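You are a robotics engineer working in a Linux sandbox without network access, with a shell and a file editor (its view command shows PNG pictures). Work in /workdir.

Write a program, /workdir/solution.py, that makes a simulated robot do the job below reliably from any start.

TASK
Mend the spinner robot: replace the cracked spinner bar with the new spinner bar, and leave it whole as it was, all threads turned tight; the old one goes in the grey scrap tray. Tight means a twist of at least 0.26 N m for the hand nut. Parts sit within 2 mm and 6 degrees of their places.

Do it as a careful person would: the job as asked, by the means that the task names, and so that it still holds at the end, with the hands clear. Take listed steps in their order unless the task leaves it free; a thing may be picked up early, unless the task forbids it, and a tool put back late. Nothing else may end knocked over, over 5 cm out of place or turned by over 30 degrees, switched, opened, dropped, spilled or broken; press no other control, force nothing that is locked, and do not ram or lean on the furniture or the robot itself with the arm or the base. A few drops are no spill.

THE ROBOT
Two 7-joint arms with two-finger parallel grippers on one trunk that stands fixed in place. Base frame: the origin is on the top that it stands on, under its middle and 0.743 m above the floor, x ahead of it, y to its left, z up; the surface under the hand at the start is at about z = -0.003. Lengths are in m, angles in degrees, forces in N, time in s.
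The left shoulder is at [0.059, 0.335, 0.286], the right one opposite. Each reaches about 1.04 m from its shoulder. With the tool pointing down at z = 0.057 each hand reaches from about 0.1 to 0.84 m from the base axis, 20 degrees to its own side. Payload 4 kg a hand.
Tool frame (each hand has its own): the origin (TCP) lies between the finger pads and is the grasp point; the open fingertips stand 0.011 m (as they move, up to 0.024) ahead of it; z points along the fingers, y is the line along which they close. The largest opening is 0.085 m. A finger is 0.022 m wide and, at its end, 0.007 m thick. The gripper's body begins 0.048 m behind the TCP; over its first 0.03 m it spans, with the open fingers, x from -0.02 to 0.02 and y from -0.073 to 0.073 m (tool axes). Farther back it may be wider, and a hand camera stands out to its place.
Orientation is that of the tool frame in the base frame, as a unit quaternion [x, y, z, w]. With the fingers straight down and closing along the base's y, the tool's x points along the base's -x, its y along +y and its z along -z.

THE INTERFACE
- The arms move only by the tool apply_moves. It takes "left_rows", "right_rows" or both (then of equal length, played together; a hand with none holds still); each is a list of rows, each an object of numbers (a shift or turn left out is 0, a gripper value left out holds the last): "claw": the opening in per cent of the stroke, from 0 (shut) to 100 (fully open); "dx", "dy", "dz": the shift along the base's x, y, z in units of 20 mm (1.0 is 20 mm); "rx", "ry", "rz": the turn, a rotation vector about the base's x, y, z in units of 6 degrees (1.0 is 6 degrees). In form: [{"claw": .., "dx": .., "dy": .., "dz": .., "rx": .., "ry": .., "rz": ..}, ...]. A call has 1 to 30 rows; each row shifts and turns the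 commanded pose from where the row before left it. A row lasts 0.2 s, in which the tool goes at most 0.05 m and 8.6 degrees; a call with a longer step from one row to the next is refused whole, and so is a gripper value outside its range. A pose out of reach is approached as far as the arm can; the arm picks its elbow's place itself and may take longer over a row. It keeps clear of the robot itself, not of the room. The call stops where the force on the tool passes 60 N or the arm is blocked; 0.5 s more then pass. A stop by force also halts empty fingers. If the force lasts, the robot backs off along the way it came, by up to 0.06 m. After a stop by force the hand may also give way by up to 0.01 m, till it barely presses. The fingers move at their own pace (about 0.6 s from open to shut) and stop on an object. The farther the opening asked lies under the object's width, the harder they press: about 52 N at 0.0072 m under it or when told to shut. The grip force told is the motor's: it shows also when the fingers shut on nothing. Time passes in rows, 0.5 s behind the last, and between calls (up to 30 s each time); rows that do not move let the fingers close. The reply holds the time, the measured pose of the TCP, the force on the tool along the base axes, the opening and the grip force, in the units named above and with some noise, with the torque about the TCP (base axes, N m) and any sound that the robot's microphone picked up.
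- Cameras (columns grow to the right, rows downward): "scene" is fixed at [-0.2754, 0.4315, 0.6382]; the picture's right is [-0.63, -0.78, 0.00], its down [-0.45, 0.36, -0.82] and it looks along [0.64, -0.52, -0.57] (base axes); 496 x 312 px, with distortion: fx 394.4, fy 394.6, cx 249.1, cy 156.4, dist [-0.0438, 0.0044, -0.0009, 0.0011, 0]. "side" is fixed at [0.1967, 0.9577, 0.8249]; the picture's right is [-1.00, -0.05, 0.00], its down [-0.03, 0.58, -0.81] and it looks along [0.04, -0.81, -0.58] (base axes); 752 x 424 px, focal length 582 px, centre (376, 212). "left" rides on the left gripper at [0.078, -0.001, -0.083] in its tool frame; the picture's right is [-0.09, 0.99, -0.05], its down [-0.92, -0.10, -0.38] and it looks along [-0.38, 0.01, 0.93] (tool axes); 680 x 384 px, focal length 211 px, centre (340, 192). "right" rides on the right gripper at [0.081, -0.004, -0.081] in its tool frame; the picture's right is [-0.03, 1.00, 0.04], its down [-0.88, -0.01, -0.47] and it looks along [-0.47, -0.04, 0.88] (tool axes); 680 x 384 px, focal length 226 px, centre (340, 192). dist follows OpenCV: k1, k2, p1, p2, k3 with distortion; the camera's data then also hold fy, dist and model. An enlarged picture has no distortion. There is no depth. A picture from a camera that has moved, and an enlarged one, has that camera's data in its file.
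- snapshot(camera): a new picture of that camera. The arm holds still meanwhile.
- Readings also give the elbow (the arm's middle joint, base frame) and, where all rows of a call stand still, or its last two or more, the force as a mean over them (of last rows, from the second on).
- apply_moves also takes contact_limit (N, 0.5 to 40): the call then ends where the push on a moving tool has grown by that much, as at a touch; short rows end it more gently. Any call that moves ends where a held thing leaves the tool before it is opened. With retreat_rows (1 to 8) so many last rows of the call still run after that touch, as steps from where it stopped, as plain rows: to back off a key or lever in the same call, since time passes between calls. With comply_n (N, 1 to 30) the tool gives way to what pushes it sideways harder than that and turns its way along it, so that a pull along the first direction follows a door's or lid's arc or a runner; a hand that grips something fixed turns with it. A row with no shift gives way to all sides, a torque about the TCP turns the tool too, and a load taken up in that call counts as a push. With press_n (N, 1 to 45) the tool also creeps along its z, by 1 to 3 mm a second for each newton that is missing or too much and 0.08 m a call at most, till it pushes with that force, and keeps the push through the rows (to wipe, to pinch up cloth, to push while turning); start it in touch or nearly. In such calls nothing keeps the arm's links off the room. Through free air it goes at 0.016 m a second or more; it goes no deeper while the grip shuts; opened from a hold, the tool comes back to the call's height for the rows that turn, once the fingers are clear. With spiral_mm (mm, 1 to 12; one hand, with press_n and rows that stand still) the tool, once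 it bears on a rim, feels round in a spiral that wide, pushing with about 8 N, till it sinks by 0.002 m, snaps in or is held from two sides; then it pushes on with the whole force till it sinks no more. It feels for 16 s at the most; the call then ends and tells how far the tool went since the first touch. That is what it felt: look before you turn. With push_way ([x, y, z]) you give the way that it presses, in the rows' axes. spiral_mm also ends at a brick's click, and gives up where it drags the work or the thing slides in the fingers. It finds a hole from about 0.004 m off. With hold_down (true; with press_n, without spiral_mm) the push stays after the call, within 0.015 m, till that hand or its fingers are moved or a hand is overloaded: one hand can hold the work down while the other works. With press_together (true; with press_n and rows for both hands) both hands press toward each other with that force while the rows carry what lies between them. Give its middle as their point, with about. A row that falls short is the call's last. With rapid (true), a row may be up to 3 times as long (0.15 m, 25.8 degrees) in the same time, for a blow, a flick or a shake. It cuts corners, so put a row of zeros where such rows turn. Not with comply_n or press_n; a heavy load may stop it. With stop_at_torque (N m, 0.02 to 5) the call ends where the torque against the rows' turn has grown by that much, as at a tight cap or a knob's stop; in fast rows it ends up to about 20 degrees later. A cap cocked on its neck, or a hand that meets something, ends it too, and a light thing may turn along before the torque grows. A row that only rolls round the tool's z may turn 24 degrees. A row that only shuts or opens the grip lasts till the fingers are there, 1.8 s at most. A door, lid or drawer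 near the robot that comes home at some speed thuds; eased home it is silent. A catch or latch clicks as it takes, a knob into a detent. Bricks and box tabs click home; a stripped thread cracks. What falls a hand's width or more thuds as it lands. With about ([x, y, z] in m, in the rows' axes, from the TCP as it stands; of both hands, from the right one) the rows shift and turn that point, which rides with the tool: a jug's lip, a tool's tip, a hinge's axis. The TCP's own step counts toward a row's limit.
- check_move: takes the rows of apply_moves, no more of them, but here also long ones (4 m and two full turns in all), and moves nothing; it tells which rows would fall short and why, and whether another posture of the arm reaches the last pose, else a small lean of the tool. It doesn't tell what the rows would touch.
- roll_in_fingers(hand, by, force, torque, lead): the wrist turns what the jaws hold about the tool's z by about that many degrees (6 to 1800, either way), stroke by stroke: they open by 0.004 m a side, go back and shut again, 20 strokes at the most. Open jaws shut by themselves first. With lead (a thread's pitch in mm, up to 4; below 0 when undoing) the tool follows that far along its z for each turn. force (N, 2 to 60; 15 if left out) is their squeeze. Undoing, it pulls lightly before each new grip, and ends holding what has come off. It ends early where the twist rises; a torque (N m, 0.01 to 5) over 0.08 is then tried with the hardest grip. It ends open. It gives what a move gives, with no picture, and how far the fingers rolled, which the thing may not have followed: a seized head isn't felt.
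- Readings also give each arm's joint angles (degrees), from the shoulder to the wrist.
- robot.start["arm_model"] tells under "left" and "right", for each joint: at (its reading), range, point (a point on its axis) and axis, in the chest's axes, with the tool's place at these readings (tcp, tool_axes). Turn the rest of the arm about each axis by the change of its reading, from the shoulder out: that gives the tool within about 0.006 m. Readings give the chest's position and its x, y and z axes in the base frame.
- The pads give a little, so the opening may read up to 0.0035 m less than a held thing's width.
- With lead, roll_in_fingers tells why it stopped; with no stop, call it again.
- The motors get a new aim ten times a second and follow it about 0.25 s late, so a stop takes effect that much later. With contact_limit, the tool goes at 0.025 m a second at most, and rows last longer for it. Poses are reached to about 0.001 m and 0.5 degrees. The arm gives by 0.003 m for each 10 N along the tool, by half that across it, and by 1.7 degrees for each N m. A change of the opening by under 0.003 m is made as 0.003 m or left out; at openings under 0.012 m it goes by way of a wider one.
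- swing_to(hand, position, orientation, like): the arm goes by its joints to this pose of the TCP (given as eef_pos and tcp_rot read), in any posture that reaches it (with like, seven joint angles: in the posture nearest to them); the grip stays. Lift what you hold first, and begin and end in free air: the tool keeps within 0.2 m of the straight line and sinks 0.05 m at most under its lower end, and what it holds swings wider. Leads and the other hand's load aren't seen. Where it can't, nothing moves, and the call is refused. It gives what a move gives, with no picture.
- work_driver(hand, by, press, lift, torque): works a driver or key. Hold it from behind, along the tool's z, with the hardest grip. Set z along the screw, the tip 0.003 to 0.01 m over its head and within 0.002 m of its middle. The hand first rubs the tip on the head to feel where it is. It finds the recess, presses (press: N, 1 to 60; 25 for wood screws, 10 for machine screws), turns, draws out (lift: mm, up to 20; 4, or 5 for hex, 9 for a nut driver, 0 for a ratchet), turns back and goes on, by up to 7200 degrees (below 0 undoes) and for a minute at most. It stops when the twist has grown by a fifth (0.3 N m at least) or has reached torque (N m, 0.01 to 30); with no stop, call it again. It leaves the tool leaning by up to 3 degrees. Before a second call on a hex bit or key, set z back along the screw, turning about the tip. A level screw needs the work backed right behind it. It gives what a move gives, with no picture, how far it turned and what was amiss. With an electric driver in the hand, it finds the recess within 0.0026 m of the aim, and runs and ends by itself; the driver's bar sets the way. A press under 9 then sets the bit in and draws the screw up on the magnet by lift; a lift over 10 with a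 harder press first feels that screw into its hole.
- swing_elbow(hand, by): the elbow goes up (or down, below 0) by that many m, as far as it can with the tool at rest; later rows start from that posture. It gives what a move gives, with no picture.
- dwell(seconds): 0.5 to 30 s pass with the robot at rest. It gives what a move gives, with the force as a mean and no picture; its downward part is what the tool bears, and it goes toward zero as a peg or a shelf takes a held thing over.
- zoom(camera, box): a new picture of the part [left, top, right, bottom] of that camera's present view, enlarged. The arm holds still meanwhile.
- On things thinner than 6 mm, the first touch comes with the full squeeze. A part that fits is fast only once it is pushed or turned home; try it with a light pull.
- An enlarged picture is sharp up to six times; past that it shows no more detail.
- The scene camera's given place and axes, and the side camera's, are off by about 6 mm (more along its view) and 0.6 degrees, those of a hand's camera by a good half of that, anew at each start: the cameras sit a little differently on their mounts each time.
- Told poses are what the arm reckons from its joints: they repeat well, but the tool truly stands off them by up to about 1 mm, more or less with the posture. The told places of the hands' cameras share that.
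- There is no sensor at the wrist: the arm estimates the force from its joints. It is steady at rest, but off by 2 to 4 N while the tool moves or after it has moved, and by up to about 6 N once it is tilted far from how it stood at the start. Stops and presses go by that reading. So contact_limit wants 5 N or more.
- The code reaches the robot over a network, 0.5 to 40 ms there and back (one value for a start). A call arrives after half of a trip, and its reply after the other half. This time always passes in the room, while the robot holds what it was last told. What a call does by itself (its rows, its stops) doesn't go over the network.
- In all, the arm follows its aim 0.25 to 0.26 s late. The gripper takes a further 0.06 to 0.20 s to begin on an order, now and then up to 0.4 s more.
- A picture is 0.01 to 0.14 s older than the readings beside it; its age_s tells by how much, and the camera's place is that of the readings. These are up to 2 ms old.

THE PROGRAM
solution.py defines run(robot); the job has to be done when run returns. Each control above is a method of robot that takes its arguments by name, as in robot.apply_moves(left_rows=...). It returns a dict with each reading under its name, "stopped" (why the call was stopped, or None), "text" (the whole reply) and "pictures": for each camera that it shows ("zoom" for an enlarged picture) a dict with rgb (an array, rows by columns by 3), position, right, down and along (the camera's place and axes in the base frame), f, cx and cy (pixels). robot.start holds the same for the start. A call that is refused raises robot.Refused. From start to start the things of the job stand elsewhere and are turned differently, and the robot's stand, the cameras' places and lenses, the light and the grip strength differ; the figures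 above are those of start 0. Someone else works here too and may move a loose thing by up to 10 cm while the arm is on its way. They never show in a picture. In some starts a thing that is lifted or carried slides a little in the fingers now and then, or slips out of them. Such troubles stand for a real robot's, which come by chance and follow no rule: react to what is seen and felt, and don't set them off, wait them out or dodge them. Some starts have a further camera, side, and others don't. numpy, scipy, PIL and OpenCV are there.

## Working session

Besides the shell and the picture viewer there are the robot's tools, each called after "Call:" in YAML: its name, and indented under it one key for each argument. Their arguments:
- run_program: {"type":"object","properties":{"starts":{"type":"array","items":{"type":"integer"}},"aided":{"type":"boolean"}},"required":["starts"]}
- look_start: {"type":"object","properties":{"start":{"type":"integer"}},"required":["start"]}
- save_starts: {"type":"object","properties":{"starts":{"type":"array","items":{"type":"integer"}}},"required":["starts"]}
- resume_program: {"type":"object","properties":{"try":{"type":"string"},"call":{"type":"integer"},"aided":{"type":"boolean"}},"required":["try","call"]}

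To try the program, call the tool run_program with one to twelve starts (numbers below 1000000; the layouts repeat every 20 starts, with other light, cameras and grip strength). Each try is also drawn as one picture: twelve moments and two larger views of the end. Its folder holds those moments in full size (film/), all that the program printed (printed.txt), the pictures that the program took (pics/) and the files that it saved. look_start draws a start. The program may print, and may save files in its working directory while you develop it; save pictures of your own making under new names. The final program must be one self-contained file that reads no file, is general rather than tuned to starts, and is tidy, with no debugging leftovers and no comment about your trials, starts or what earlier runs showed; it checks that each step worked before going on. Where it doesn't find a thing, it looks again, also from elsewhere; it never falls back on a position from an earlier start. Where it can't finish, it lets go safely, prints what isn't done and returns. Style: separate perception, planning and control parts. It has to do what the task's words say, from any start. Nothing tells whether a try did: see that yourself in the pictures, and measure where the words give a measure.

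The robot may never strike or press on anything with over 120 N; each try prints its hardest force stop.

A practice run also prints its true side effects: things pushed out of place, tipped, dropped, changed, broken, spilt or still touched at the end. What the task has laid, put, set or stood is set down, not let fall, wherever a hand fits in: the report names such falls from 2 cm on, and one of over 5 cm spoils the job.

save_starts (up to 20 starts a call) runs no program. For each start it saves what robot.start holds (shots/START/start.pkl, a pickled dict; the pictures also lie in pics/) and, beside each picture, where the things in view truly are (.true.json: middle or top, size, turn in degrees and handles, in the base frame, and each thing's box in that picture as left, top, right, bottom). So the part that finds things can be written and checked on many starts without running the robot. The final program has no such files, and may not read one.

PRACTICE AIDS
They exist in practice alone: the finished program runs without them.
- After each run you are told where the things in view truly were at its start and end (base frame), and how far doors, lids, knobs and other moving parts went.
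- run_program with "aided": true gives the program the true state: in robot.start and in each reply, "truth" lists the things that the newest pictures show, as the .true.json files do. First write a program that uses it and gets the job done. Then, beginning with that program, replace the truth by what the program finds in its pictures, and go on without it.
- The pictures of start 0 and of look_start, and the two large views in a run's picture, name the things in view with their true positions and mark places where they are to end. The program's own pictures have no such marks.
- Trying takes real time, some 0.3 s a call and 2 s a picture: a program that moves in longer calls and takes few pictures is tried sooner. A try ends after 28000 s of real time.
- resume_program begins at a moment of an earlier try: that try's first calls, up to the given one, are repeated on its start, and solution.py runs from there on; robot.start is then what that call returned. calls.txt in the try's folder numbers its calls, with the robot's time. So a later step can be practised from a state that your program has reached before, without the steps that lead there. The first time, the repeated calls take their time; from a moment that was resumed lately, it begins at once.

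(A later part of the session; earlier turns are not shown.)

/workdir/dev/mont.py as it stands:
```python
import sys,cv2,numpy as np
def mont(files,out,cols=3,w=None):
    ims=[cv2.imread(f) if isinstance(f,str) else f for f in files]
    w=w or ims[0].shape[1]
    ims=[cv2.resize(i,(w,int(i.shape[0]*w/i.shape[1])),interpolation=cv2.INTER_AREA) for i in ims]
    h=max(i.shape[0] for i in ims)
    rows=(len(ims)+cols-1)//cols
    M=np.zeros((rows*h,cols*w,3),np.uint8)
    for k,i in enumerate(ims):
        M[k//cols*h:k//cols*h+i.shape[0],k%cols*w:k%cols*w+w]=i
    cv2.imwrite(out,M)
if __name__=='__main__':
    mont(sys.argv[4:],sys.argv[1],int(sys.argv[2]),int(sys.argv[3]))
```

Call:
resume_program:
  try: "010_start2"
  call: 279
  aided: true

```text
start 2: the program ran to its end; ended at 505 s after 50 calls; force stops 0; side effects: none; picture: runs/011_start2/film.png
truly, at the start (base frame, m): spinner robot middle [0.35, 0.022, 0.052], turned -94.0 degrees; new spinner bar middle [0.248, 0.187, 0.011], turned -89.0 degrees; clamp collar middle [0.355, 0.021, 0.07], turned -94.0 degrees; hand nut middle [0.355, 0.021, 0.082], turned -94.0 degrees; shaft cap middle [0.355, 0.021, 0.1], turned -94.0 degrees; cracked spinner bar middle [0.355, 0.021, 0.06], turned -94.0 degrees; grey scrap tray top [0.323, -0.166, 0.008], turned 84.0 degrees; spinner robot leaflet middle [0.572, -0.026, 0.127], turned -91.0 degrees; scrap tray middle [0.323, -0.166, 0.017], turned 84.0 degrees; spinner work board middle [0.3, 0.028, -0.001], turned -98.0 degrees
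truly, at the end (base frame, m): spinner robot middle [0.345, 0.022, 0.052], turned -107.0 degrees; new spinner bar middle [0.35, 0.021, 0.06], turned -108.0 degrees; clamp collar middle [0.35, 0.02, 0.07], turned -106.0 degrees; hand nut middle [0.35, 0.021, 0.082], turned -176.0 degrees; shaft cap middle [0.467, -0.024, 0.004], turned 170.0 degrees; cracked spinner bar middle [0.324, -0.167, 0.015], turned -96.0 degrees; grey scrap tray top [0.323, -0.167, 0.008], turned 84.0 degrees; spinner work board middle [0.301, 0.027, -0.001], turned -98.0 degrees; spinner robot leaflet middle [0.572, -0.026, 0.127], turned -91.0 degrees; scrap tray middle [0.323, -0.167, 0.017], turned 84.0 degrees; battery charger middle [0.54, -0.63, 0.013], turned -112.0 degrees; grease tin middle [0.606, -0.45, 0.011], turned -50.0 degrees
455.4 [0.3555, 0.0196, 0.1003] hd -72.1 F[1.3, 0.1, 0.5] Tz -0.19 gap 0.0439 J7 75.2   (array([0.353, 0.019, 0.082]), -131.0, 0) -103.0
458.5 [0.3526, 0.0186, 0.1014] hd -72.0 F[-8.7, 6.4, 46.3] Tz -0.17 gap 0.0312 J7 74.8  
0.64 47.6 -30.0 -103.0  | 0.76 45.4 -34.0 -103.0  | 0.89 46.0 -38.0 -103.0  | 0.9 45.0 -42.0 -103.0  | 1.03 47.3 -45.0 -104.0  | 0.9 46.0 -48.0 -104.0  | 1.16 46.9 -52.0 -104.0  | 1.11 46.5 -56.0 -104.0  | 1.26 45.5 -60.0 -104.0  | 1.45 45.5 -64.0 -104.0  | 0.97 44.9 -66.0 -106.0  | 1.27 42.3 -67.0 -108.0  | 1.04 38.9 -68.0 -108.0  | 0.96 38.3 -68.0 -108.0  | 0.93 35.4 -68.0 -108.0  | 1.02 33.5 -69.0 -108.0  | 0.93 29.0 -68.0 -109.0  | 0.73 29.1 -68.0 -109.0  | 0.85 27.5 -68.0 -109.0  | 0.77 25.7 -69.0 -109.0  | 0.48 23.9 -69.0 -109.0  | 0.38 22.1 -69.0 -109.0  | 0.23 24.0 -69.0 -109.0  | 0.18 21.4 -69.0 -109.0  | 0.06 20.9 -69.0 -109.0  | 478.9 [0.3529, 0.0187, 0.1013] hd -171.9 F[0.9, -0.2, -0.3] Tz -0.2 gap 0.0439 J7 157.6   (array([0.35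 , 0.021, 0.082]), -176.0, 0) -107.0
pick 488.2 [0.3793, 0.1497, 0.0291] hd -30.3 F[0.6, -0.4, 0.5] Tz 0.01 gap 0.0168 J7 67.7  
     hand nut [0.35, 0.021, 0.082] -176.0 0
     shaft cap [0.352, 0.02, 0.119] -74.0 0
495.0 [0.3505, 0.0212, 0.1257] hd -30.2 F[1.1, -0.1, -0.2] Tz -0.11 gap 0.0168 J7 36.9 stopped in row 14 (left hand): the force on the tool changed by as muc 
     shaft cap [0.352, 0.021, 0.109] -74.0 1
495.9 [0.3506, 0.0211, 0.1257] hd -30.2 F[0.8, 0.0, 1.8] Tz -0.11 gap 0.0168 J7 36.9   (array([0.352, 0.02 , 0.109]), -74.0, 0)
496.8 [0.3507, 0.021, 0.1256] hd -30.2 F[0.0, 0.7, 6.2] Tz -0.12 gap 0.0168 J7 36.9   (array([0.352, 0.02 , 0.109]), -74.0, 0)
497.7 [0.3509, 0.0209, 0.1256] hd -30.2 F[-0.3, 1.0, 8.4] Tz -0.13 gap 0.0168 J7 36.9   (array([0.352, 0.02 , 0.108]), -74.0, 0)
498.6 [0.3511, 0.0206, 0.1254] hd -30.2 F[-1.3, 1.6, 12.9] Tz -0.11 gap 0.0168 J7 37.0   (array([0.353, 0.02 , 0.108]), -74.0, 0)
499.6 [0.3513, 0.0206, 0.1254] hd -30.2 F[-0.5, 0.3, 14.5] Tz -0.12 gap 0.0168 J7 37.1   (array([0.353, 0.02 , 0.108]), -74.0, 0)
500.5 [0.3514, 0.0205, 0.1254] hd -30.2 F[-0.2, 1.5, 19.0] Tz -0.11 gap 0.0168 J7 37.0   (array([0.353, 0.02 , 0.108]), -74.0, 0)
501.4 [0.3515, 0.0203, 0.1254] hd -30.2 F[-0.7, 1.7, 21.0] Tz -0.11 gap 0.0168 J7 37.0   (array([0.353, 0.02 , 0.108]), -74.0, 0)
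502.3 [0.3517, 0.0204, 0.1255] hd -30.2 F[-1.6, 2.4, 25.7] Tz -0.12 gap 0.0168 J7 37.0   (array([0.353, 0.02 , 0.108]), -74.0, 0)
```

```bash
cd /workdir; mkdir -p src
cat > dev/ctl0.py <<'E'
import cv2, pickle
import numpy as np
from scipy.spatial.transform import Rotation
UP=np.array([0,0,1.])
def wrap(a,period=360.): return (a+period/2)%period-period/2
def along(h): return np.array([np.cos(np.radians(h)),np.sin(np.radians(h)),0.])
def bearing(v): return float(np.degrees(np.arctan2(v[1],v[0])))
def turn(v): return Rotation.from_rotvec(v,degrees=True).as_matrix()
def hand_axes(heading,lean=(0,0,0)): return turn(lean)@turn(UP*heading)@np.diag([1.,-1,-1])
def heading_and_lean(R):
    axis=np.cross(-UP,R[:,2]); s=np.linalg.norm(axis)
    lean=axis/max(s,1e-9)*np.degrees(np.arctan2(s,-R[2,2]))
    return bearing((turn(-lean)@R)[:,0]),lean
class Arm:
    def __init__(s,robot,side,st):
        s.robot=robot; s.side=side; s.st=st
        p=robot.start['pictures'][side]; s.f=p['f']
        s.mR=s.R.T@np.c_[p['right'],p['down'],p['along']]; s.mp=s.R.T@(p['position']-s.pos)
        s.sh=np.array(robot.start['arm_model'][side]['point'][1])+robot.start['chest position']
    pos=property(lambda s:np.array(s.st[s.side+'_eef_pos']))
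    R=property(lambda s:Rotation.from_quat(s.st[s.side+'_tcp_rot']).as_matrix())
    def play(s,rows):
        for i in range(0,len(rows),30):
            r=s.robot.apply_moves(**{s.side+'_rows':rows[i:i+30]}); s.st.update(r)
            if r['stopped']: print(r['stopped'])
    def easy(s,p): return bearing(p-s.sh)+(-45 if s.side=='left' else 45)
    def move(s,p,h,lean=(0,0,0),claw=None):
        p=np.array(p,float); p0=s.pos; h0,l0=heading_and_lean(s.R); lean=np.array(lean,float)
        h0=s.easy(p0)+wrap(h0-s.easy(p0)); 
        if s.side=='right' and h0>150 and s.st['right_joint angles'][6]>60: h0-=360
        h=s.easy(p)+wrap(h-s.easy(p))
        n=int(np.ceil(max(np.linalg.norm(p-p0)/0.04,np.hypot(h-h0,np.linalg.norm(lean-l0))/8,1)))
        rows=[]; Rp=s.R
        for k in range(1,n+1):
            Rk=hand_axes(h0+(h-h0)*k/n,l0+(lean-l0)*k/n)
            w=Rotation.from_matrix(Rk@Rp.T).as_rotvec(degrees=True); Rp=Rk
            rows.append(dict(zip(('dx','dy','dz','rx','ry','rz'),map(float,[*((p-p0)/n/0.02),*(w/6)]))))
        if claw is not None: rows[0]['claw']=claw
        s.play(rows+[{},{}])
        print(s.side,s.st['t'],np.round((s.pos-p)*1000,1),s.st[s.side+'_joint angles'],s.st[s.side+'_elbow'])
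    def view(s,P,dist,h,lean=(0,0,0)):
        R=hand_axes(h,lean); s.move(P-R@np.array([0.035,0,dist]),h,lean)
    def zoom(s,P,half):
        v=(s.R@s.mR).T@(P-s.pos-s.R@s.mp); hh=min(192,max(32,s.f*half/v[2])); hw=hh*680/384
        u=np.clip(340+s.f*v[0]/v[2],hw,680-hw); w=np.clip(192+s.f*v[1]/v[2],hh,384-hh)
        r=s.robot.zoom(camera=s.side,box=[float(x) for x in (u-hw,w-hh,u+hw,w+hh)])
        return dict(r['pictures']['zoom'],tool=(s.pos,s.R),truth=r.get('truth'),mount=(s.mp,s.mR))
E
cat dev/ctl0.py > solution.py; cat >> solution.py <<'E'
def run(robot):
    st=dict(robot.start); L=Arm(robot,'left',st); R=Arm(robot,'right',st); D={}
    L.move([0.40,(L.pos[1]+R.pos[1])/2+0.07,0.33],180)
    r=robot.snapshot(camera='left'); D['over']=dict(r['pictures']['left'],truth=r.get('truth'),tool=(L.pos,L.R),mount=(L.mp,L.mR))
    r=robot.zoom(camera='left',box=[100,0,580,271]); D['overz']=dict(r['pictures']['zoom'],truth=r.get('truth'),tool=(L.pos,L.R),mount=(L.mp,L.mR))
    T={t['name']:t for t in (r.get('truth') or [])}
    if 'hand nut' in T:
        c=np.array(T['cracked spinner bar']['centre'])-[0,0,0.015]; n=np.array(T['new spinner bar']['centre']); t=np.array(T['scrap tray']['centre'])
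        R.move([0.38,t[1]-0.28,0.3],0)
        e=L.easy(c); az=bearing(c-L.sh)
        for k,(dh,l) in enumerate(((-100,0),(-50,20),(20,-20),(80,0))):
            L.view(c,0.125,e+dh,along(az)*l); D[f'cal{k}']=L.zoom(c,0.075)
        D['fingers']=L.zoom(L.pos,0.04)
        L.view(t,0.17,e-90); D['tray']=L.zoom(t,0.12)
    pickle.dump(D,open('data.pkl','wb'))
E
```

```text
(no output)
```

Call:
run_program:
  starts: [1,5,10,12]
  aided: true

```text
start 1: the program ran to its end; ended at 2 s after 3 calls; force stops 0; side effects: none; picture: runs/012_start1/film.png
truly, at the start (base frame, m): 
truly, at the end (base frame, m): 
left 1.9 [ 0.4 -0.3  0.2] [17.9, 25.3, -39.1, 75.6, 15.7, 84.5, 124.2] [0.2302, 0.2819, 0.6682]

start 5: the program ran to its end; ended at 20 s after 15 calls; force stops 0; side effects: none; picture: runs/012_start5/film.png
truly, at the start (base frame, m): spinner robot middle [0.264, 0.0, 0.054], turned -78.0 degrees; new spinner bar middle [0.183, 0.199, 0.012], turned 58.0 degrees; clamp collar middle [0.269, 0.001, 0.072], turned -78.0 degrees; hand nut middle [0.269, 0.001, 0.085], turned -78.0 degrees; shaft cap middle [0.269, 0.001, 0.103], turned -78.0 degrees; cracked spinner bar middle [0.269, 0.001, 0.062], turned -78.0 degrees; grey scrap tray top [0.353, -0.214, 0.008], turned 101.0 degrees; scrap tray middle [0.353, -0.214, 0.017], turned 101.0 degrees; spinner robot leaflet middle [0.578, 0.006, 0.128], turned -91.0 degrees; grease tin middle [0.648, -0.453, 0.014], turned -30.0 degrees; spinner work board middle [0.303, -0.009, 0.0], turned -88.0 degrees; insulating tape roll middle [0.604, 0.478, 0.005], turned -117.0 degrees
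truly, at the end (base frame, m): spinner robot middle [0.264, 0.0, 0.054], turned -78.0 degrees; new spinner bar middle [0.183, 0.199, 0.012], turned 58.0 degrees; clamp collar middle [0.269, 0.001, 0.072], turned -78.0 degrees; hand nut middle [0.269, 0.001, 0.085], turned -78.0 degrees; shaft cap middle [0.269, 0.001, 0.103], turned -78.0 degrees; cracked spinner bar middle [0.269, 0.001, 0.062], turned -78.0 degrees; grey scrap tray top [0.353, -0.214, 0.008], turned 101.0 degrees; scrap tray middle [0.353, -0.214, 0.017], turned 101.0 degrees; spinner work board middle [0.303, -0.009, 0.0], turned -88.0 degrees; spinner robot leaflet middle [0.578, 0.006, 0.128], turned -91.0 degrees; grease tin middle [0.648, -0.453, 0.014], turned -30.0 degrees; battery charger middle [0.627, -0.597, 0.013], turned -109.0 degrees
left 2.0 [-0.5 -0.3 -0.7] [5.8, 24.4, -50.4, 80.5, 18.5, 83.8, 124.3] [0.2288, 0.3211, 0.6709]
right 4.4 [ 68.8 165.3 -21.8] [-39.0, 69.6, -122.4, 96.1, 63.3, 117.4, 175.4] [0.355, -0.589, 0.4369]
left 6.3 [0.  0.1 0.2] [20.5, 33.2, -51.3, 102.4, 29.9, 58.9, 119.9] [0.2742, 0.2582, 0.6409]
left 8.6 [ 0.4 -0.2  0.5] [51.7, 27.4, -31.0, 105.6, 36.1, 64.3, 51.8] [0.183, 0.1841, 0.6609]
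left 11.8 [ 0.1  0.2 -0.9] [12.2, 27.0, -28.8, 110.1, -7.6, 52.6, 48.8] [0.245, 0.296, 0.6621]
left 14.3 [ 0.1 -0.2  0.4] [66.8, 16.8, 8.2, 114.3, -3.7, 48.6, -33.5] [0.1129, 0.219, 0.6879]
left 19.6 [-0.4  0.8  0. ] [49.2, 54.5, -29.0, 46.9, 23.2, 82.8, 122.5] [0.287, 0.076, 0.5331]

start 10: the program ran to its end; ended at 13 s after 15 calls; force stops 0; side effects: none; picture: runs/012_start10/film.png
truly, at the start (base frame, m): spinner robot middle [0.383, 0.224, 0.049], turned -107.0 degrees; new spinner bar middle [0.265, 0.25, 0.009], turned -91.0 degrees; clamp collar middle [0.387, 0.223, 0.066], turned -107.0 degrees; hand nut middle [0.387, 0.223, 0.079], turned -107.0 degrees; shaft cap middle [0.387, 0.223, 0.096], turned -107.0 degrees; cracked spinner bar middle [0.387, 0.223, 0.057], turned -107.0 degrees; grey scrap tray top [0.396, -0.042, 0.006], turned 78.0 degrees; scrap tray middle [0.396, -0.042, 0.015], turned 78.0 degrees; spinner robot leaflet middle [0.592, 0.14, 0.126], turned -91.0 degrees; spinner work board middle [0.348, 0.144, -0.002], turned -90.0 degrees; masking tape roll middle [0.589, 0.701, 0.005], turned -142.0 degrees
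truly, at the end (base frame, m): spinner robot middle [0.383, 0.224, 0.049], turned -107.0 degrees; new spinner bar middle [0.265, 0.25, 0.009], turned -91.0 degrees; clamp collar middle [0.387, 0.223, 0.066], turned -107.0 degrees; hand nut middle [0.387, 0.223, 0.079], turned -107.0 degrees; shaft cap middle [0.387, 0.223, 0.096], turned -107.0 degrees; cracked spinner bar middle [0.387, 0.223, 0.057], turned -107.0 degrees; grey scrap tray top [0.396, -0.042, 0.006], turned 78.0 degrees; spinner work board middle [0.348, 0.144, -0.002], turned -90.0 degrees; spinner robot leaflet middle [0.592, 0.14, 0.126], turned -91.0 degrees; scrap tray middle [0.396, -0.042, 0.015], turned 78.0 degrees
left 2.3 [-0.2 -0.1  0.3] [19.5, 4.1, 23.6, 98.2, -1.7, 78.0, -175.5] [0.0929, 0.325, 0.705]
right 6.3 [ -1.8 160.1   9.2] [-13.7, 64.9, -124.5, 96.6, 57.4, 117.4, 175.2] [0.4249, -0.4339, 0.4691]
left 8.9 [ 0.8 -0.2 -0.7] [61.4, 30.2, 66.3, 113.7, -33.0, 57.7, -175.4] [0.172, 0.1441, 0.6461]
left 10.9 [ 7.6  5.8 -1.6] [68.0, 92.6, 136.7, 116.6, -63.4, 117.3, -175.2] [0.233, -0.0529, 0.262]
left 11.7 [ 17.9 -66.8  15.7] [67.7, 92.3, 136.7, 117.0, -63.2, 117.3, -175.5] [0.234, -0.053, 0.2639]
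left 12.4 [39.1  7.6  3.2] [67.7, 92.3, 136.7, 117.2, -63.1, 117.2, -175.3] [0.234, -0.053, 0.2649]
left 13.2 [-34.1 243.2 -13.9] [67.9, 92.0, 136.5, 116.4, -63.3, 117.6, -175.6] [0.2328, -0.0529, 0.2659]

start 12: the program ran to its end; ended at 11 s after 15 calls; force stops 0; side effects: none; picture: runs/012_start12/film.png
truly, at the start (base frame, m): 
truly, at the end (base frame, m): spinner robot middle [0.372, 0.137, 0.052], turned -85.0 degrees; new spinner bar middle [0.259, 0.041, 0.011], turned 113.0 degrees; clamp collar middle [0.376, 0.137, 0.07], turned -85.0 degrees; hand nut middle [0.376, 0.137, 0.083], turned -85.0 degrees; shaft cap middle [0.376, 0.137, 0.101], turned -85.0 degrees; cracked spinner bar middle [0.376, 0.137, 0.061], turned -85.0 degrees; grey scrap tray top [0.371, -0.165, 0.007], turned 90.0 degrees; spinner work board middle [0.314, 0.034, -0.002], turned -90.0 degrees; spinner robot leaflet middle [0.589, 0.026, 0.127], turned -86.0 degrees; scrap tray middle [0.371, -0.165, 0.015], turned 90.0 degrees; grease tin middle [0.641, -0.41, 0.011], turned 64.0 degrees
left 1.8 [-0.4 -0.7 -0.4] [-109.6, -46.9, -67.3, 93.8, -43.9, 103.6, -141.6] [0.156, 0.0341, 0.5689]
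right 5.4 [ -4.4 200.8  13.7] [-28.0, 64.2, -128.0, 100.9, 53.2, 117.5, 175.4] [0.3848, -0.5209, 0.4729]
left 7.3 [-0.5  0.2  0.4] [-105.6, -63.9, -77.4, 106.0, -61.5, 93.8, -149.1] [0.1518, -0.039, 0.4649]
left 9.2 [13.1  4.9 -1.7] [-104.4, -90.0, -48.1, 108.2, -68.9, 117.3, -175.4] [0.158, -0.0789, 0.281]
left 9.9 [  8.1 -68.1  15.4] [-104.5, -89.7, -48.1, 109.0, -68.9, 117.2, -175.3] [0.1581, -0.0791, 0.283]
left 10.7 [44.2  0.6  3. ] [-104.6, -89.6, -48.1, 109.4, -68.9, 117.2, -175.4] [0.1589, -0.0789, 0.2839]
left 11.4 [-19.  287.9 -11.3] [-104.6, -89.4, -48.4, 108.8, -69.1, 117.5, -175.4] [0.1589, -0.0788, 0.2852]
```

```bash
cd /workdir; python3 - <<'E'
import pickle
for s in range(20):
    d=pickle.load(open(f'shots/{s}/start.pkl','rb'))
    print(s,[round(x) for x in d['left_joint angles']],[round(x) for x in d['right_joint angles']])
E
python3 dev/mont.py dev/a.png 3 600 runs/012_start5/pics/*zoom.png runs/012_start12/pics/000_left.png runs/012_start1/pics/*zoom.png
```

```text
0 [-8, 15, -39, 92, 10, 77, 148] [-30, 36, -71, 89, 34, 79, 137]
1 [-7, 14, -37, 87, 9, 82, 149] [-27, 34, -56, 82, 28, 79, 150]
2 [-40, 28, -89, 89, 28, 90, 131] [0, 20, -38, 82, 12, 83, 142]
3 [22, 23, -19, 65, 7, 93, 141] [-46, 38, -88, 92, 38, 87, 136]
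4 [17, 10, -24, 88, 4, 83, 139] [39, 32, 66, 85, -29, 82, -152]
5 [-22, 15, -51, 98, 12, 72, 148] [-20, 28, -50, 88, 22, 74, 148]
6 [30, 28, -14, 58, 6, 95, 138] [23, 36, 64, 78, -32, 85, -141]
7 [115, -36, 77, 94, 35, 94, 142] [50, 22, 3, 69, -1, 89, 133]
8 [-32, 27, -80, 90, 27, 86, 131] [-20, 32, -60, 80, 28, 83, 141]
9 [-2, 17, -36, 80, 10, 87, 146] [-35, 31, -71, 87, 29, 83, 143]
10 [-8, 14, 27, 82, -6, 86, -144] [48, 22, 1, 77, 0, 81, 133]
11 [16, 18, 42, 83, -12, 84, -154] [28, 13, -15, 85, 3, 83, 138]
12 [-129, -45, -73, 101, -43, 94, -121] [30, 15, -14, 86, 4, 80, 135]
13 [-35, 33, -77, 81, 32, 91, 141] [2, 21, -35, 91, 13, 71, 141]
14 [0, 20, -38, 87, 13, 77, 141] [-26, 32, -64, 85, 29, 80, 141]
15 [23, 33, 56, 81, -27, 80, -146] [43, 16, 0, 80, 0, 84, 137]
16 [-45, 38, -89, 87, 38, 92, 137] [19, 23, -21, 72, 8, 87, 141]
17 [2, 19, -36, 79, 11, 85, 142] [-43, 39, -86, 92, 39, 86, 135]
18 [22, 10, -19, 84, 3, 86, 139] [-46, 36, -86, 90, 36, 87, 139]
19 [116, -37, 76, 92, 36, 97, 142] [21, 22, -18, 74, 7, 85, 142]
```

View /workdir/dev/a.png

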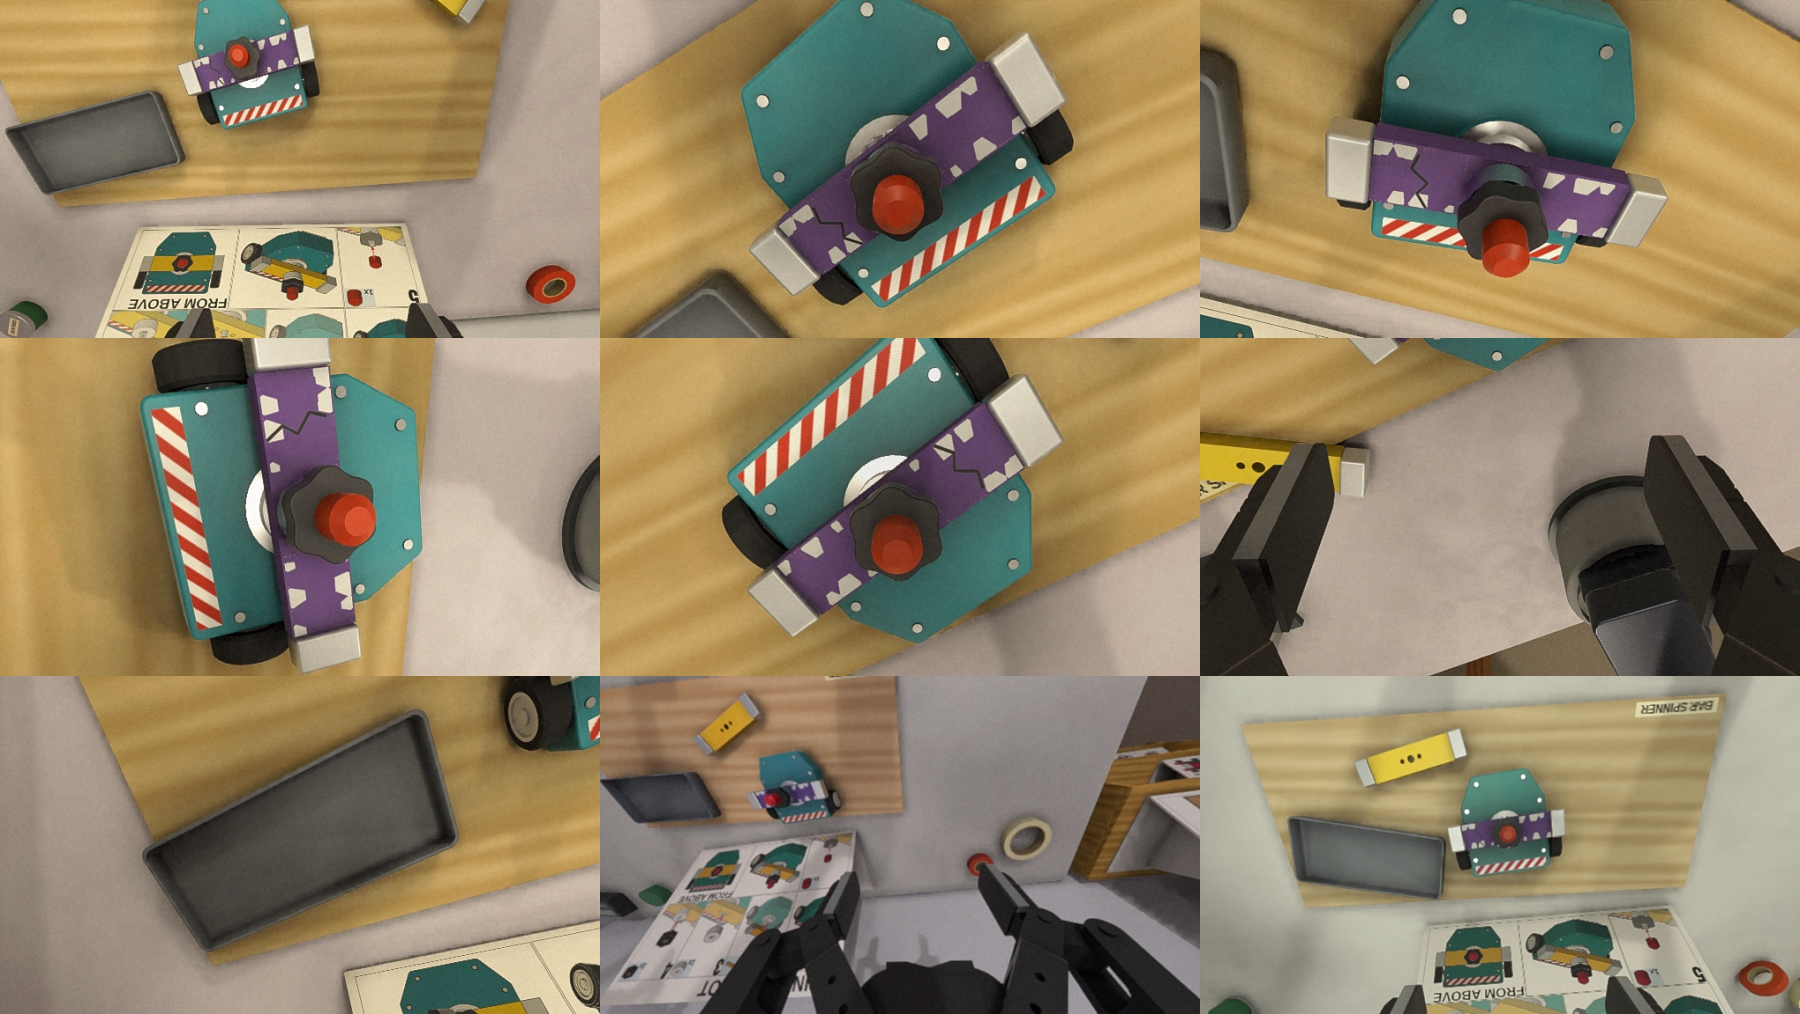

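```bash
cd /workdir
python3 - <<'E'
s=open('dev/ctl0.py').read()
s=s.replace("        if s.side=='right' and h0>150 and s.st['right_joint angles'][6]>60: h0-=360\n","")
s+='''
    def swing(s,p,h):
        sg=1 if s.side=='left' else -1; az=bearing(np.array(p)-s.sh)
        r=s.robot.swing_to(hand=s.side,position=[float(x) for x in p],orientation=list(Rotation.from_matrix(hand_axes(h)).as_quat()),like=[-sg*az,25,0,90,0,65,-sg*wrap(h-az)]); s.st.update(r)
        print('swing',s.side,s.st['t'],np.round((s.pos-p)*1000,1),s.st[s.side+'_joint angles'],r['stopped'])
'''
s=s.replace("        print(s.side,s.st['t'],","        if np.linalg.norm(s.pos-p)>0.003: print(s.side,s.st['t'],")
open('dev/ctl0.py','w').write(s)
E
cat dev/ctl0.py > solution.py; cat >> solution.py <<'E'
def run(robot):
    st=dict(robot.start); L=Arm(robot,'left',st); R=Arm(robot,'right',st); D={}
    y=(L.pos[1]+R.pos[1])/2
    R.swing([0.40,y-0.33,0.34],0)
    L.swing([0.37,y,0.34],0)
    r=robot.snapshot(camera='left'); D['over']=dict(r['pictures']['left'],truth=r.get('truth'),tool=(L.pos,L.R),mount=(L.mp,L.mR))
    D['overz']=L.zoom(np.array([0.32,y,0]),0.25)
    T={t['name']:t for t in (r.get('truth') or [])}
    if 'hand nut' in T:
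        c=np.array(T['cracked spinner bar']['centre'])-[0,0,0.015]; n=np.array(T['new spinner bar']['centre']); t=np.array(T['scrap tray']['centre'])
        e=L.easy(c); az=bearing(c-L.sh)
        for k,(dh,l) in enumerate(((80,0),(20,-20),(-50,20),(-100,0))):
            L.view(c,0.125,e+dh,along(az)*l); D[f'cal{k}']=L.zoom(c,0.075)
        D['fingers']=L.zoom(L.pos,0.04)
        A=L
        if np.linalg.norm((n-L.sh)[:2])<0.3:
            L.move([0.40,n[1]+0.3,0.3],0); A=R
        h=T['new spinner bar']['yaw']; h=A.easy(n)+wrap(h-A.easy(n),180)
        A.view(n,0.14,h); D['new']=A.zoom(n,0.09)
    pickle.dump(D,open('data.pkl','wb'))
E
```

```text
(no output)
```

Call:
run_program:
  starts: [0,1,3,4,5,7,10,11,12,15]
  aided: true

```text
start 0: the program ran to its end; ended at 38 s after 16 calls; force stops 0; side effects: none; picture: runs/013_start0/film.png
truly, at the start (base frame, m): spinner robot middle [0.357, 0.003, 0.055], turned -48.0 degrees; new spinner bar middle [0.223, 0.175, 0.011], turned -124.0 degrees; clamp collar middle [0.361, 0.006, 0.073], turned -48.0 degrees; hand nut middle [0.361, 0.006, 0.086], turned -48.0 degrees; shaft cap middle [0.361, 0.006, 0.104], turned -48.0 degrees; cracked spinner bar middle [0.361, 0.006, 0.063], turned -48.0 degrees; grey scrap tray top [0.362, -0.211, 0.009], turned 73.0 degrees; scrap tray middle [0.362, -0.211, 0.018], turned 73.0 degrees; spinner robot leaflet middle [0.614, -0.001, 0.129], turned -88.0 degrees; spinner work board middle [0.345, -0.017, 0.001], turned -95.0 degrees; grease tin middle [0.637, -0.481, 0.014], turned -69.0 degrees
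truly, at the end (base frame, m): spinner robot middle [0.357, 0.003, 0.055], turned -48.0 degrees; new spinner bar middle [0.223, 0.175, 0.011], turned -124.0 degrees; clamp collar middle [0.361, 0.006, 0.073], turned -48.0 degrees; hand nut middle [0.361, 0.006, 0.086], turned -48.0 degrees; shaft cap middle [0.361, 0.006, 0.104], turned -48.0 degrees; cracked spinner bar middle [0.361, 0.006, 0.063], turned -48.0 degrees; grey scrap tray top [0.362, -0.211, 0.009], turned 73.0 degrees; spinner work board middle [0.345, -0.017, 0.001], turned -95.0 degrees; insulating tape roll middle [0.637, 0.462, 0.006], turned -97.0 degrees; scrap tray middle [0.362, -0.211, 0.018], turned 73.0 degrees; spinner robot leaflet middle [0.614, -0.001, 0.129], turned -88.0 degrees
swing right 7.4 [ 0.  -0.1 -0.4] [-26.6, 5.5, -23.5, 95.3, 2.0, 79.8, 2.9] None
swing left 18.0 [ 0.2  0.6 -0.6] [49.3, 22.3, 0.4, 72.5, -0.1, 85.0, -48.7] None

start 1: the program ran to its end; ended at 19 s after 4 calls; force stops 0; side effects: none; picture: runs/013_start1/film.png
truly, at the start (base frame, m): 
truly, at the end (base frame, m): 
swing right 8.0 [0.3 0.1 0.2] [-26.0, 5.6, -19.5, 94.8, 2.0, 80.0, 6.3] None
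swing left 18.7 [ 0.3  0.  -0.1] [49.8, 24.9, -1.5, 68.4, 0.8, 86.7, -51.4] None

start 3: the program ran to its end; ended at 39 s after 16 calls; force stops 0; side effects: none; picture: runs/013_start3/film.png
truly, at the start (base frame, m): spinner robot middle [0.308, -0.055, 0.058], turned -69.0 degrees; new spinner bar middle [0.291, 0.209, 0.016], turned -3.0 degrees; clamp collar middle [0.313, -0.053, 0.077], turned -69.0 degrees; hand nut middle [0.313, -0.053, 0.09], turned -69.0 degrees; shaft cap middle [0.313, -0.053, 0.109], turned -69.0 degrees; cracked spinner bar middle [0.313, -0.053, 0.067], turned -69.0 degrees; grey scrap tray top [0.368, -0.281, 0.012], turned -96.0 degrees; scrap tray middle [0.368, -0.281, 0.022], turned -96.0 degrees; spinner robot leaflet middle [0.585, -0.099, 0.132], turned -93.0 degrees; grease tin middle [0.57, -0.551, 0.018], turned -131.0 degrees; spinner work board middle [0.311, -0.062, 0.004], turned -92.0 degrees
truly, at the end (base frame, m): spinner robot middle [0.308, -0.055, 0.058], turned -69.0 degrees; new spinner bar middle [0.291, 0.209, 0.016], turned -3.0 degrees; clamp collar middle [0.313, -0.053, 0.077], turned -69.0 degrees; hand nut middle [0.313, -0.053, 0.09], turned -69.0 degrees; shaft cap middle [0.313, -0.053, 0.109], turned -69.0 degrees; cracked spinner bar middle [0.313, -0.053, 0.067], turned -69.0 degrees; grey scrap tray top [0.368, -0.281, 0.012], turned -96.0 degrees; spinner work board middle [0.311, -0.062, 0.004], turned -92.0 degrees; masking tape roll middle [0.606, 0.483, 0.011], turned -120.0 degrees; insulating tape roll middle [0.645, 0.372, 0.009], turned -52.0 degrees; spinner robot leaflet middle [0.585, -0.099, 0.132], turned -93.0 degrees
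swing right 6.8 [ 0.  -0.  -0.1] [-33.2, 7.5, -16.6, 92.7, 2.2, 80.2, 16.5] None
swing left 17.0 [ 0.2 -0.2  0.1] [63.5, 33.1, 18.1, 55.7, -9.9, 92.6, -48.6] None

start 4: the program ran to its end; ended at 35 s after 15 calls; force stops 0; side effects: none; picture: runs/013_start4/film.png
truly, at the start (base frame, m): spinner robot middle [0.348, -0.047, 0.051], turned -117.0 degrees; new spinner bar middle [0.337, 0.209, 0.008], turned 145.0 degrees; clamp collar middle [0.353, -0.049, 0.07], turned -117.0 degrees; hand nut middle [0.353, -0.049, 0.083], turned -117.0 degrees; shaft cap middle [0.353, -0.049, 0.102], turned -117.0 degrees; cracked spinner bar middle [0.353, -0.049, 0.06], turned -117.0 degrees; grey scrap tray top [0.387, -0.245, 0.004], turned 97.0 degrees; scrap tray middle [0.387, -0.245, 0.013], turned 97.0 degrees; spinner robot leaflet middle [0.627, -0.116, 0.124], turned -89.0 degrees; spinner work board middle [0.337, -0.043, -0.005], turned -94.0 degrees; grease tin middle [0.684, -0.557, 0.009], turned -122.0 degrees
truly, at the end (base frame, m): spinner robot middle [0.348, -0.047, 0.051], turned -117.0 degrees; new spinner bar middle [0.337, 0.209, 0.008], turned 145.0 degrees; clamp collar middle [0.353, -0.049, 0.07], turned -117.0 degrees; hand nut middle [0.353, -0.049, 0.083], turned -117.0 degrees; shaft cap middle [0.353, -0.049, 0.102], turned -117.0 degrees; cracked spinner bar middle [0.353, -0.049, 0.06], turned -117.0 degrees; grey scrap tray top [0.387, -0.245, 0.004], turned 97.0 degrees; spinner work board middle [0.337, -0.043, -0.005], turned -94.0 degrees; scrap tray middle [0.387, -0.245, 0.013], turned 97.0 degrees; insulating tape roll middle [0.65, 0.369, 0.001], turned -100.0 degrees; grease tin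 middle [0.684, -0.557, 0.009], turned -122.0 degrees
swing right 9.2 [ 0.4 -0.1  0.6] [-31.2, 7.6, -14.2, 92.4, 1.9, 80.4, 17.0] None
swing left 19.3 [0.  0.4 0.3] [63.6, 32.8, 17.9, 56.1, -9.6, 92.0, -48.7] None

start 5: the program ran to its end; ended at 39 s after 16 calls; force stops 0; side effects: none; picture: runs/013_start5/film.png
truly, at the start (base frame, m): spinner robot middle [0.264, 0.0, 0.054], turned -78.0 degrees; new spinner bar middle [0.183, 0.199, 0.012], turned 58.0 degrees; clamp collar middle [0.269, 0.001, 0.072], turned -78.0 degrees; hand nut middle [0.269, 0.001, 0.085], turned -78.0 degrees; shaft cap middle [0.269, 0.001, 0.103], turned -78.0 degrees; cracked spinner bar middle [0.269, 0.001, 0.062], turned -78.0 degrees; grey scrap tray top [0.353, -0.214, 0.008], turned 101.0 degrees; scrap tray middle [0.353, -0.214, 0.017], turned 101.0 degrees; spinner robot leaflet middle [0.578, 0.006, 0.128], turned -91.0 degrees; grease tin middle [0.648, -0.453, 0.014], turned -30.0 degrees; spinner work board middle [0.303, -0.009, 0.0], turned -88.0 degrees; insulating tape roll middle [0.604, 0.478, 0.005], turned -117.0 degrees
truly, at the end (base frame, m): spinner robot middle [0.264, 0.0, 0.054], turned -78.0 degrees; new spinner bar middle [0.183, 0.199, 0.012], turned 58.0 degrees; clamp collar middle [0.269, 0.001, 0.072], turned -78.0 degrees; hand nut middle [0.269, 0.001, 0.085], turned -78.0 degrees; shaft cap middle [0.269, 0.001, 0.103], turned -78.0 degrees; cracked spinner bar middle [0.269, 0.001, 0.062], turned -78.0 degrees; grey scrap tray top [0.353, -0.214, 0.008], turned 101.0 degrees; spinner work board middle [0.303, -0.009, 0.0], turned -88.0 degrees; insulating tape roll middle [0.604, 0.478, 0.005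], turned -117.0 degrees; masking tape roll middle [0.579, 0.639, 0.007], turned -54.0 degrees; spinner robot leaflet middle [0.578, 0.006, 0.128], turned -91.0 degrees; scrap tray middle [0.353, -0.214, 0.017], turned 101.0 degrees
swing right 8.1 [0.2 0.2 0. ] [-18.5, 5.1, -18.1, 95.4, 1.6, 79.9, 0.2] None
swing left 18.6 [ 0.2 -0.3  0. ] [47.7, 20.7, 0.2, 74.7, 0.0, 84.7, -47.4] None

start 7: the program ran to its end; ended at 33 s after 15 calls; force stops 0; side effects: none; picture: runs/013_start7/film.png
truly, at the start (base frame, m): spinner robot middle [0.355, 0.142, 0.057], turned -92.0 degrees; new spinner bar middle [0.364, 0.377, 0.015], turned 178.0 degrees; clamp collar middle [0.36, 0.141, 0.075], turned -92.0 degrees; hand nut middle [0.36, 0.141, 0.088], turned -92.0 degrees; shaft cap middle [0.36, 0.141, 0.106], turned -92.0 degrees; cracked spinner bar middle [0.36, 0.141, 0.065], turned -92.0 degrees; grey scrap tray top [0.352, -0.11, 0.012], turned 83.0 degrees; spinner robot leaflet middle [0.6, 0.025, 0.131], turned -89.0 degrees; scrap tray middle [0.352, -0.11, 0.021], turned 83.0 degrees; spinner work board middle [0.32, 0.114, 0.003], turned -97.0 degrees; insulating tape roll middle [0.673, 0.486, 0.008], turned -43.0 degrees
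truly, at the end (base frame, m): spinner robot middle [0.355, 0.142, 0.057], turned -92.0 degrees; new spinner bar middle [0.364, 0.377, 0.015], turned 178.0 degrees; clamp collar middle [0.36, 0.141, 0.075], turned -92.0 degrees; hand nut middle [0.36, 0.141, 0.088], turned -92.0 degrees; shaft cap middle [0.36, 0.141, 0.106], turned -92.0 degrees; cracked spinner bar middle [0.36, 0.141, 0.065], turned -92.0 degrees; grey scrap tray top [0.352, -0.11, 0.012], turned 83.0 degrees; spinner work board middle [0.32, 0.114, 0.003], turned -97.0 degrees; scrap tray middle [0.352, -0.11, 0.021], turned 83.0 degrees; spinner robot leaflet middle [0.6, 0.025, 0.131], turned -89.0 degrees; insulating tape roll middle [0.673, 0.486, 0.008], turned -43.0 degrees; masking tape roll middle [0.599, 0.628, 0.01], turned -132.0 degrees
swing right 8.8 [0.1 0.1 0.3] [31.4, 10.4, 3.3, 88.7, -0.5, 80.7, -27.8] None
swing left 18.0 [0.2 0.2 0.3] [8.0, 5.3, -18.1, 95.1, 1.5, 80.0, -26.3] None

start 10: the program ran to its end; ended at 35 s after 16 calls; force stops 0; side effects: none; picture: runs/013_start10/film.png
truly, at the start (base frame, m): spinner robot middle [0.383, 0.224, 0.049], turned -107.0 degrees; new spinner bar middle [0.265, 0.25, 0.009], turned -91.0 degrees; clamp collar middle [0.387, 0.223, 0.066], turned -107.0 degrees; hand nut middle [0.387, 0.223, 0.079], turned -107.0 degrees; shaft cap middle [0.387, 0.223, 0.096], turned -107.0 degrees; cracked spinner bar middle [0.387, 0.223, 0.057], turned -107.0 degrees; grey scrap tray top [0.396, -0.042, 0.006], turned 78.0 degrees; scrap tray middle [0.396, -0.042, 0.015], turned 78.0 degrees; spinner robot leaflet middle [0.592, 0.14, 0.126], turned -91.0 degrees; spinner work board middle [0.348, 0.144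, -0.002], turned -90.0 degrees; masking tape roll middle [0.589, 0.701, 0.005], turned -142.0 degrees
truly, at the end (base frame, m): spinner robot middle [0.383, 0.224, 0.049], turned -107.0 degrees; new spinner bar middle [0.265, 0.25, 0.009], turned -91.0 degrees; clamp collar middle [0.387, 0.223, 0.066], turned -107.0 degrees; hand nut middle [0.387, 0.223, 0.079], turned -107.0 degrees; shaft cap middle [0.387, 0.223, 0.096], turned -107.0 degrees; cracked spinner bar middle [0.387, 0.223, 0.057], turned -107.0 degrees; grey scrap tray top [0.396, -0.042, 0.006], turned 78.0 degrees; spinner work board middle [0.348, 0.144, -0.002], turned -90.0 degrees; scrap tray middle [0.396, -0.042, 0.015], turned 78.0 degrees; spinner robot leaflet middle [0.592, 0.14, 0.126], turned -91.0 degrees; masking tape roll middle [0.589, 0.701, 0.005], turned -142.0 degrees; insulating tape roll middle [0.673, 0.636, 0.003], turned -82.0 degrees
swing right 9.3 [ 0.2  0.3 -0.8] [40.6, 17.0, 3.1, 80.2, -1.0, 82.8, -37.5] None
swing left 16.7 [ 0.1 -0.4 -0.1] [-2.6, 1.3, -13.3, 99.2, 0.2, 79.5, -10.6] None

start 11: the program ran to its end; ended at 35 s after 16 calls; force stops 0; side effects: none; picture: runs/013_start11/film.png
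truly, at the start (base frame, m): spinner robot middle [0.369, 0.106, 0.053], turned -78.0 degrees; new spinner bar middle [0.307, 0.32, 0.012], turned 47.0 degrees; clamp collar middle [0.373, 0.107, 0.072], turned -78.0 degrees; hand nut middle [0.373, 0.107, 0.084], turned -78.0 degrees; shaft cap middle [0.373, 0.107, 0.102], turned -78.0 degrees; cracked spinner bar middle [0.373, 0.107, 0.062], turned -78.0 degrees; grey scrap tray top [0.399, -0.102, 0.009], turned 79.0 degrees; scrap tray middle [0.399, -0.102, 0.018], turned 79.0 degrees; spinner work board middle [0.357, 0.094, 0.0], turned -94.0 degrees; spinner robot leaflet middle [0.612, 0.074, 0.129], turned -99.0 degrees; insulating tape roll middle [0.702, 0.619, 0.006], turned -64.0 degrees
truly, at the end (base frame, m): spinner robot middle [0.369, 0.106, 0.053], turned -78.0 degrees; new spinner bar middle [0.307, 0.32, 0.012], turned 47.0 degrees; clamp collar middle [0.373, 0.107, 0.072], turned -78.0 degrees; hand nut middle [0.373, 0.107, 0.084], turned -78.0 degrees; shaft cap middle [0.373, 0.107, 0.102], turned -78.0 degrees; cracked spinner bar middle [0.373, 0.107, 0.062], turned -78.0 degrees; grey scrap tray top [0.399, -0.102, 0.009], turned 79.0 degrees; spinner work board middle [0.357, 0.094, 0.0], turned -94.0 degrees; masking tape roll middle [0.636, 0.702, 0.008], turned -101.0 degrees; spinner robot leaflet middle [0.612, 0.074, 0.129], turned -99.0 degrees; insulating tape roll middle [0.702, 0.619, 0.006], turned -64.0 degrees; scrap tray middle [0.399, -0.102, 0.018], turned 79.0 degrees
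swing right 9.0 [ 0.3  0.5 -0.4] [28.7, 10.0, 1.5, 89.3, -0.3, 80.6, -27.2] None
swing left 16.1 [-0.2 -0.2  0.3] [14.6, 5.4, -12.8, 94.9, 1.5, 80.0, -27.8] None

start 12: the program ran to its end; ended at 30 s after 15 calls; force stops 0; side effects: none; picture: runs/013_start12/film.png
truly, at the start (base frame, m): 
truly, at the end (base frame, m): spinner robot middle [0.372, 0.137, 0.052], turned -85.0 degrees; new spinner bar middle [0.259, 0.041, 0.011], turned 113.0 degrees; clamp collar middle [0.376, 0.137, 0.07], turned -85.0 degrees; hand nut middle [0.376, 0.137, 0.083], turned -85.0 degrees; shaft cap middle [0.376, 0.137, 0.101], turned -85.0 degrees; cracked spinner bar middle [0.376, 0.137, 0.061], turned -85.0 degrees; grey scrap tray top [0.371, -0.165, 0.007], turned 90.0 degrees; spinner work board middle [0.314, 0.034, -0.002], turned -90.0 degrees; scrap tray middle [0.371, -0.165, 0.015], turned 90.0 degrees; spinner robot leaflet middle [0.589, 0.026, 0.127], turned -86.0 degrees
swing right 8.9 [ 0.4  0.2 -0.3] [12.4, 9.1, -13.5, 90.8, 2.3, 80.4, -26.0] None
swing left 16.2 [-0.4  0.2  0. ] [19.1, 7.1, -12.5, 93.0, 1.7, 80.2, -31.7] None

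start 15: the program ran to its end; ended at 37 s after 16 calls; force stops 0; side effects: none; picture: runs/013_start15/film.png
truly, at the start (base frame, m): spinner robot middle [0.396, 0.091, 0.052], turned -91.0 degrees; new spinner bar middle [0.31, 0.356, 0.01], turned 12.0 degrees; clamp collar middle [0.4, 0.091, 0.07], turned -91.0 degrees; hand nut middle [0.4, 0.091, 0.083], turned -91.0 degrees; shaft cap middle [0.4, 0.091, 0.101], turned -91.0 degrees; cracked spinner bar middle [0.4, 0.091, 0.06], turned -91.0 degrees; grey scrap tray top [0.393, -0.144, 0.007], turned 86.0 degrees; insulating tape roll middle [0.687, 0.534, 0.003], turned -139.0 degrees; scrap tray middle [0.393, -0.144, 0.016], turned 86.0 degrees; spinner robot leaflet middle [0.614, 0.028, 0.127], turned -97.0 degrees; spinner work board middle [0.344, 0.074, -0.002], turned -95.0 degrees; masking tape roll middle [0.667, 0.642, 0.006], turned -50.0 degrees
truly, at the end (base frame, m): spinner robot middle [0.396, 0.091, 0.052], turned -91.0 degrees; new spinner bar middle [0.31, 0.356, 0.01], turned 12.0 degrees; clamp collar middle [0.4, 0.091, 0.07], turned -91.0 degrees; hand nut middle [0.4, 0.091, 0.083], turned -91.0 degrees; shaft cap middle [0.4, 0.091, 0.101], turned -91.0 degrees; cracked spinner bar middle [0.4, 0.091, 0.06], turned -91.0 degrees; grey scrap tray top [0.393, -0.144, 0.007], turned 86.0 degrees; spinner work board middle [0.344, 0.074, -0.002], turned -95.0 degrees; masking tape roll middle [0.667, 0.642, 0.006], turned -50.0 degrees; spinner robot leaflet middle [0.614, 0.028, 0.127], turned -97.0 degrees; insulating tape roll middle [0.687, 0.534, 0.003], turned -139.0 degrees
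swing right 9.1 [0.  0.2 0.3] [30.4, 10.7, 1.9, 88.4, -0.4, 80.8, -28.4] None
swing left 15.8 [-0.4  0.2 -0.5] [17.9, 4.3, -6.9, 96.1, 0.6, 79.4, -25.0] None
right 36.8 [  4.4 -42.5  14.9] [65.6, 74.8, -27.7, 2.0, 27.3, 103.1, 110.0] [0.233, 0.0371, 0.3989]
```

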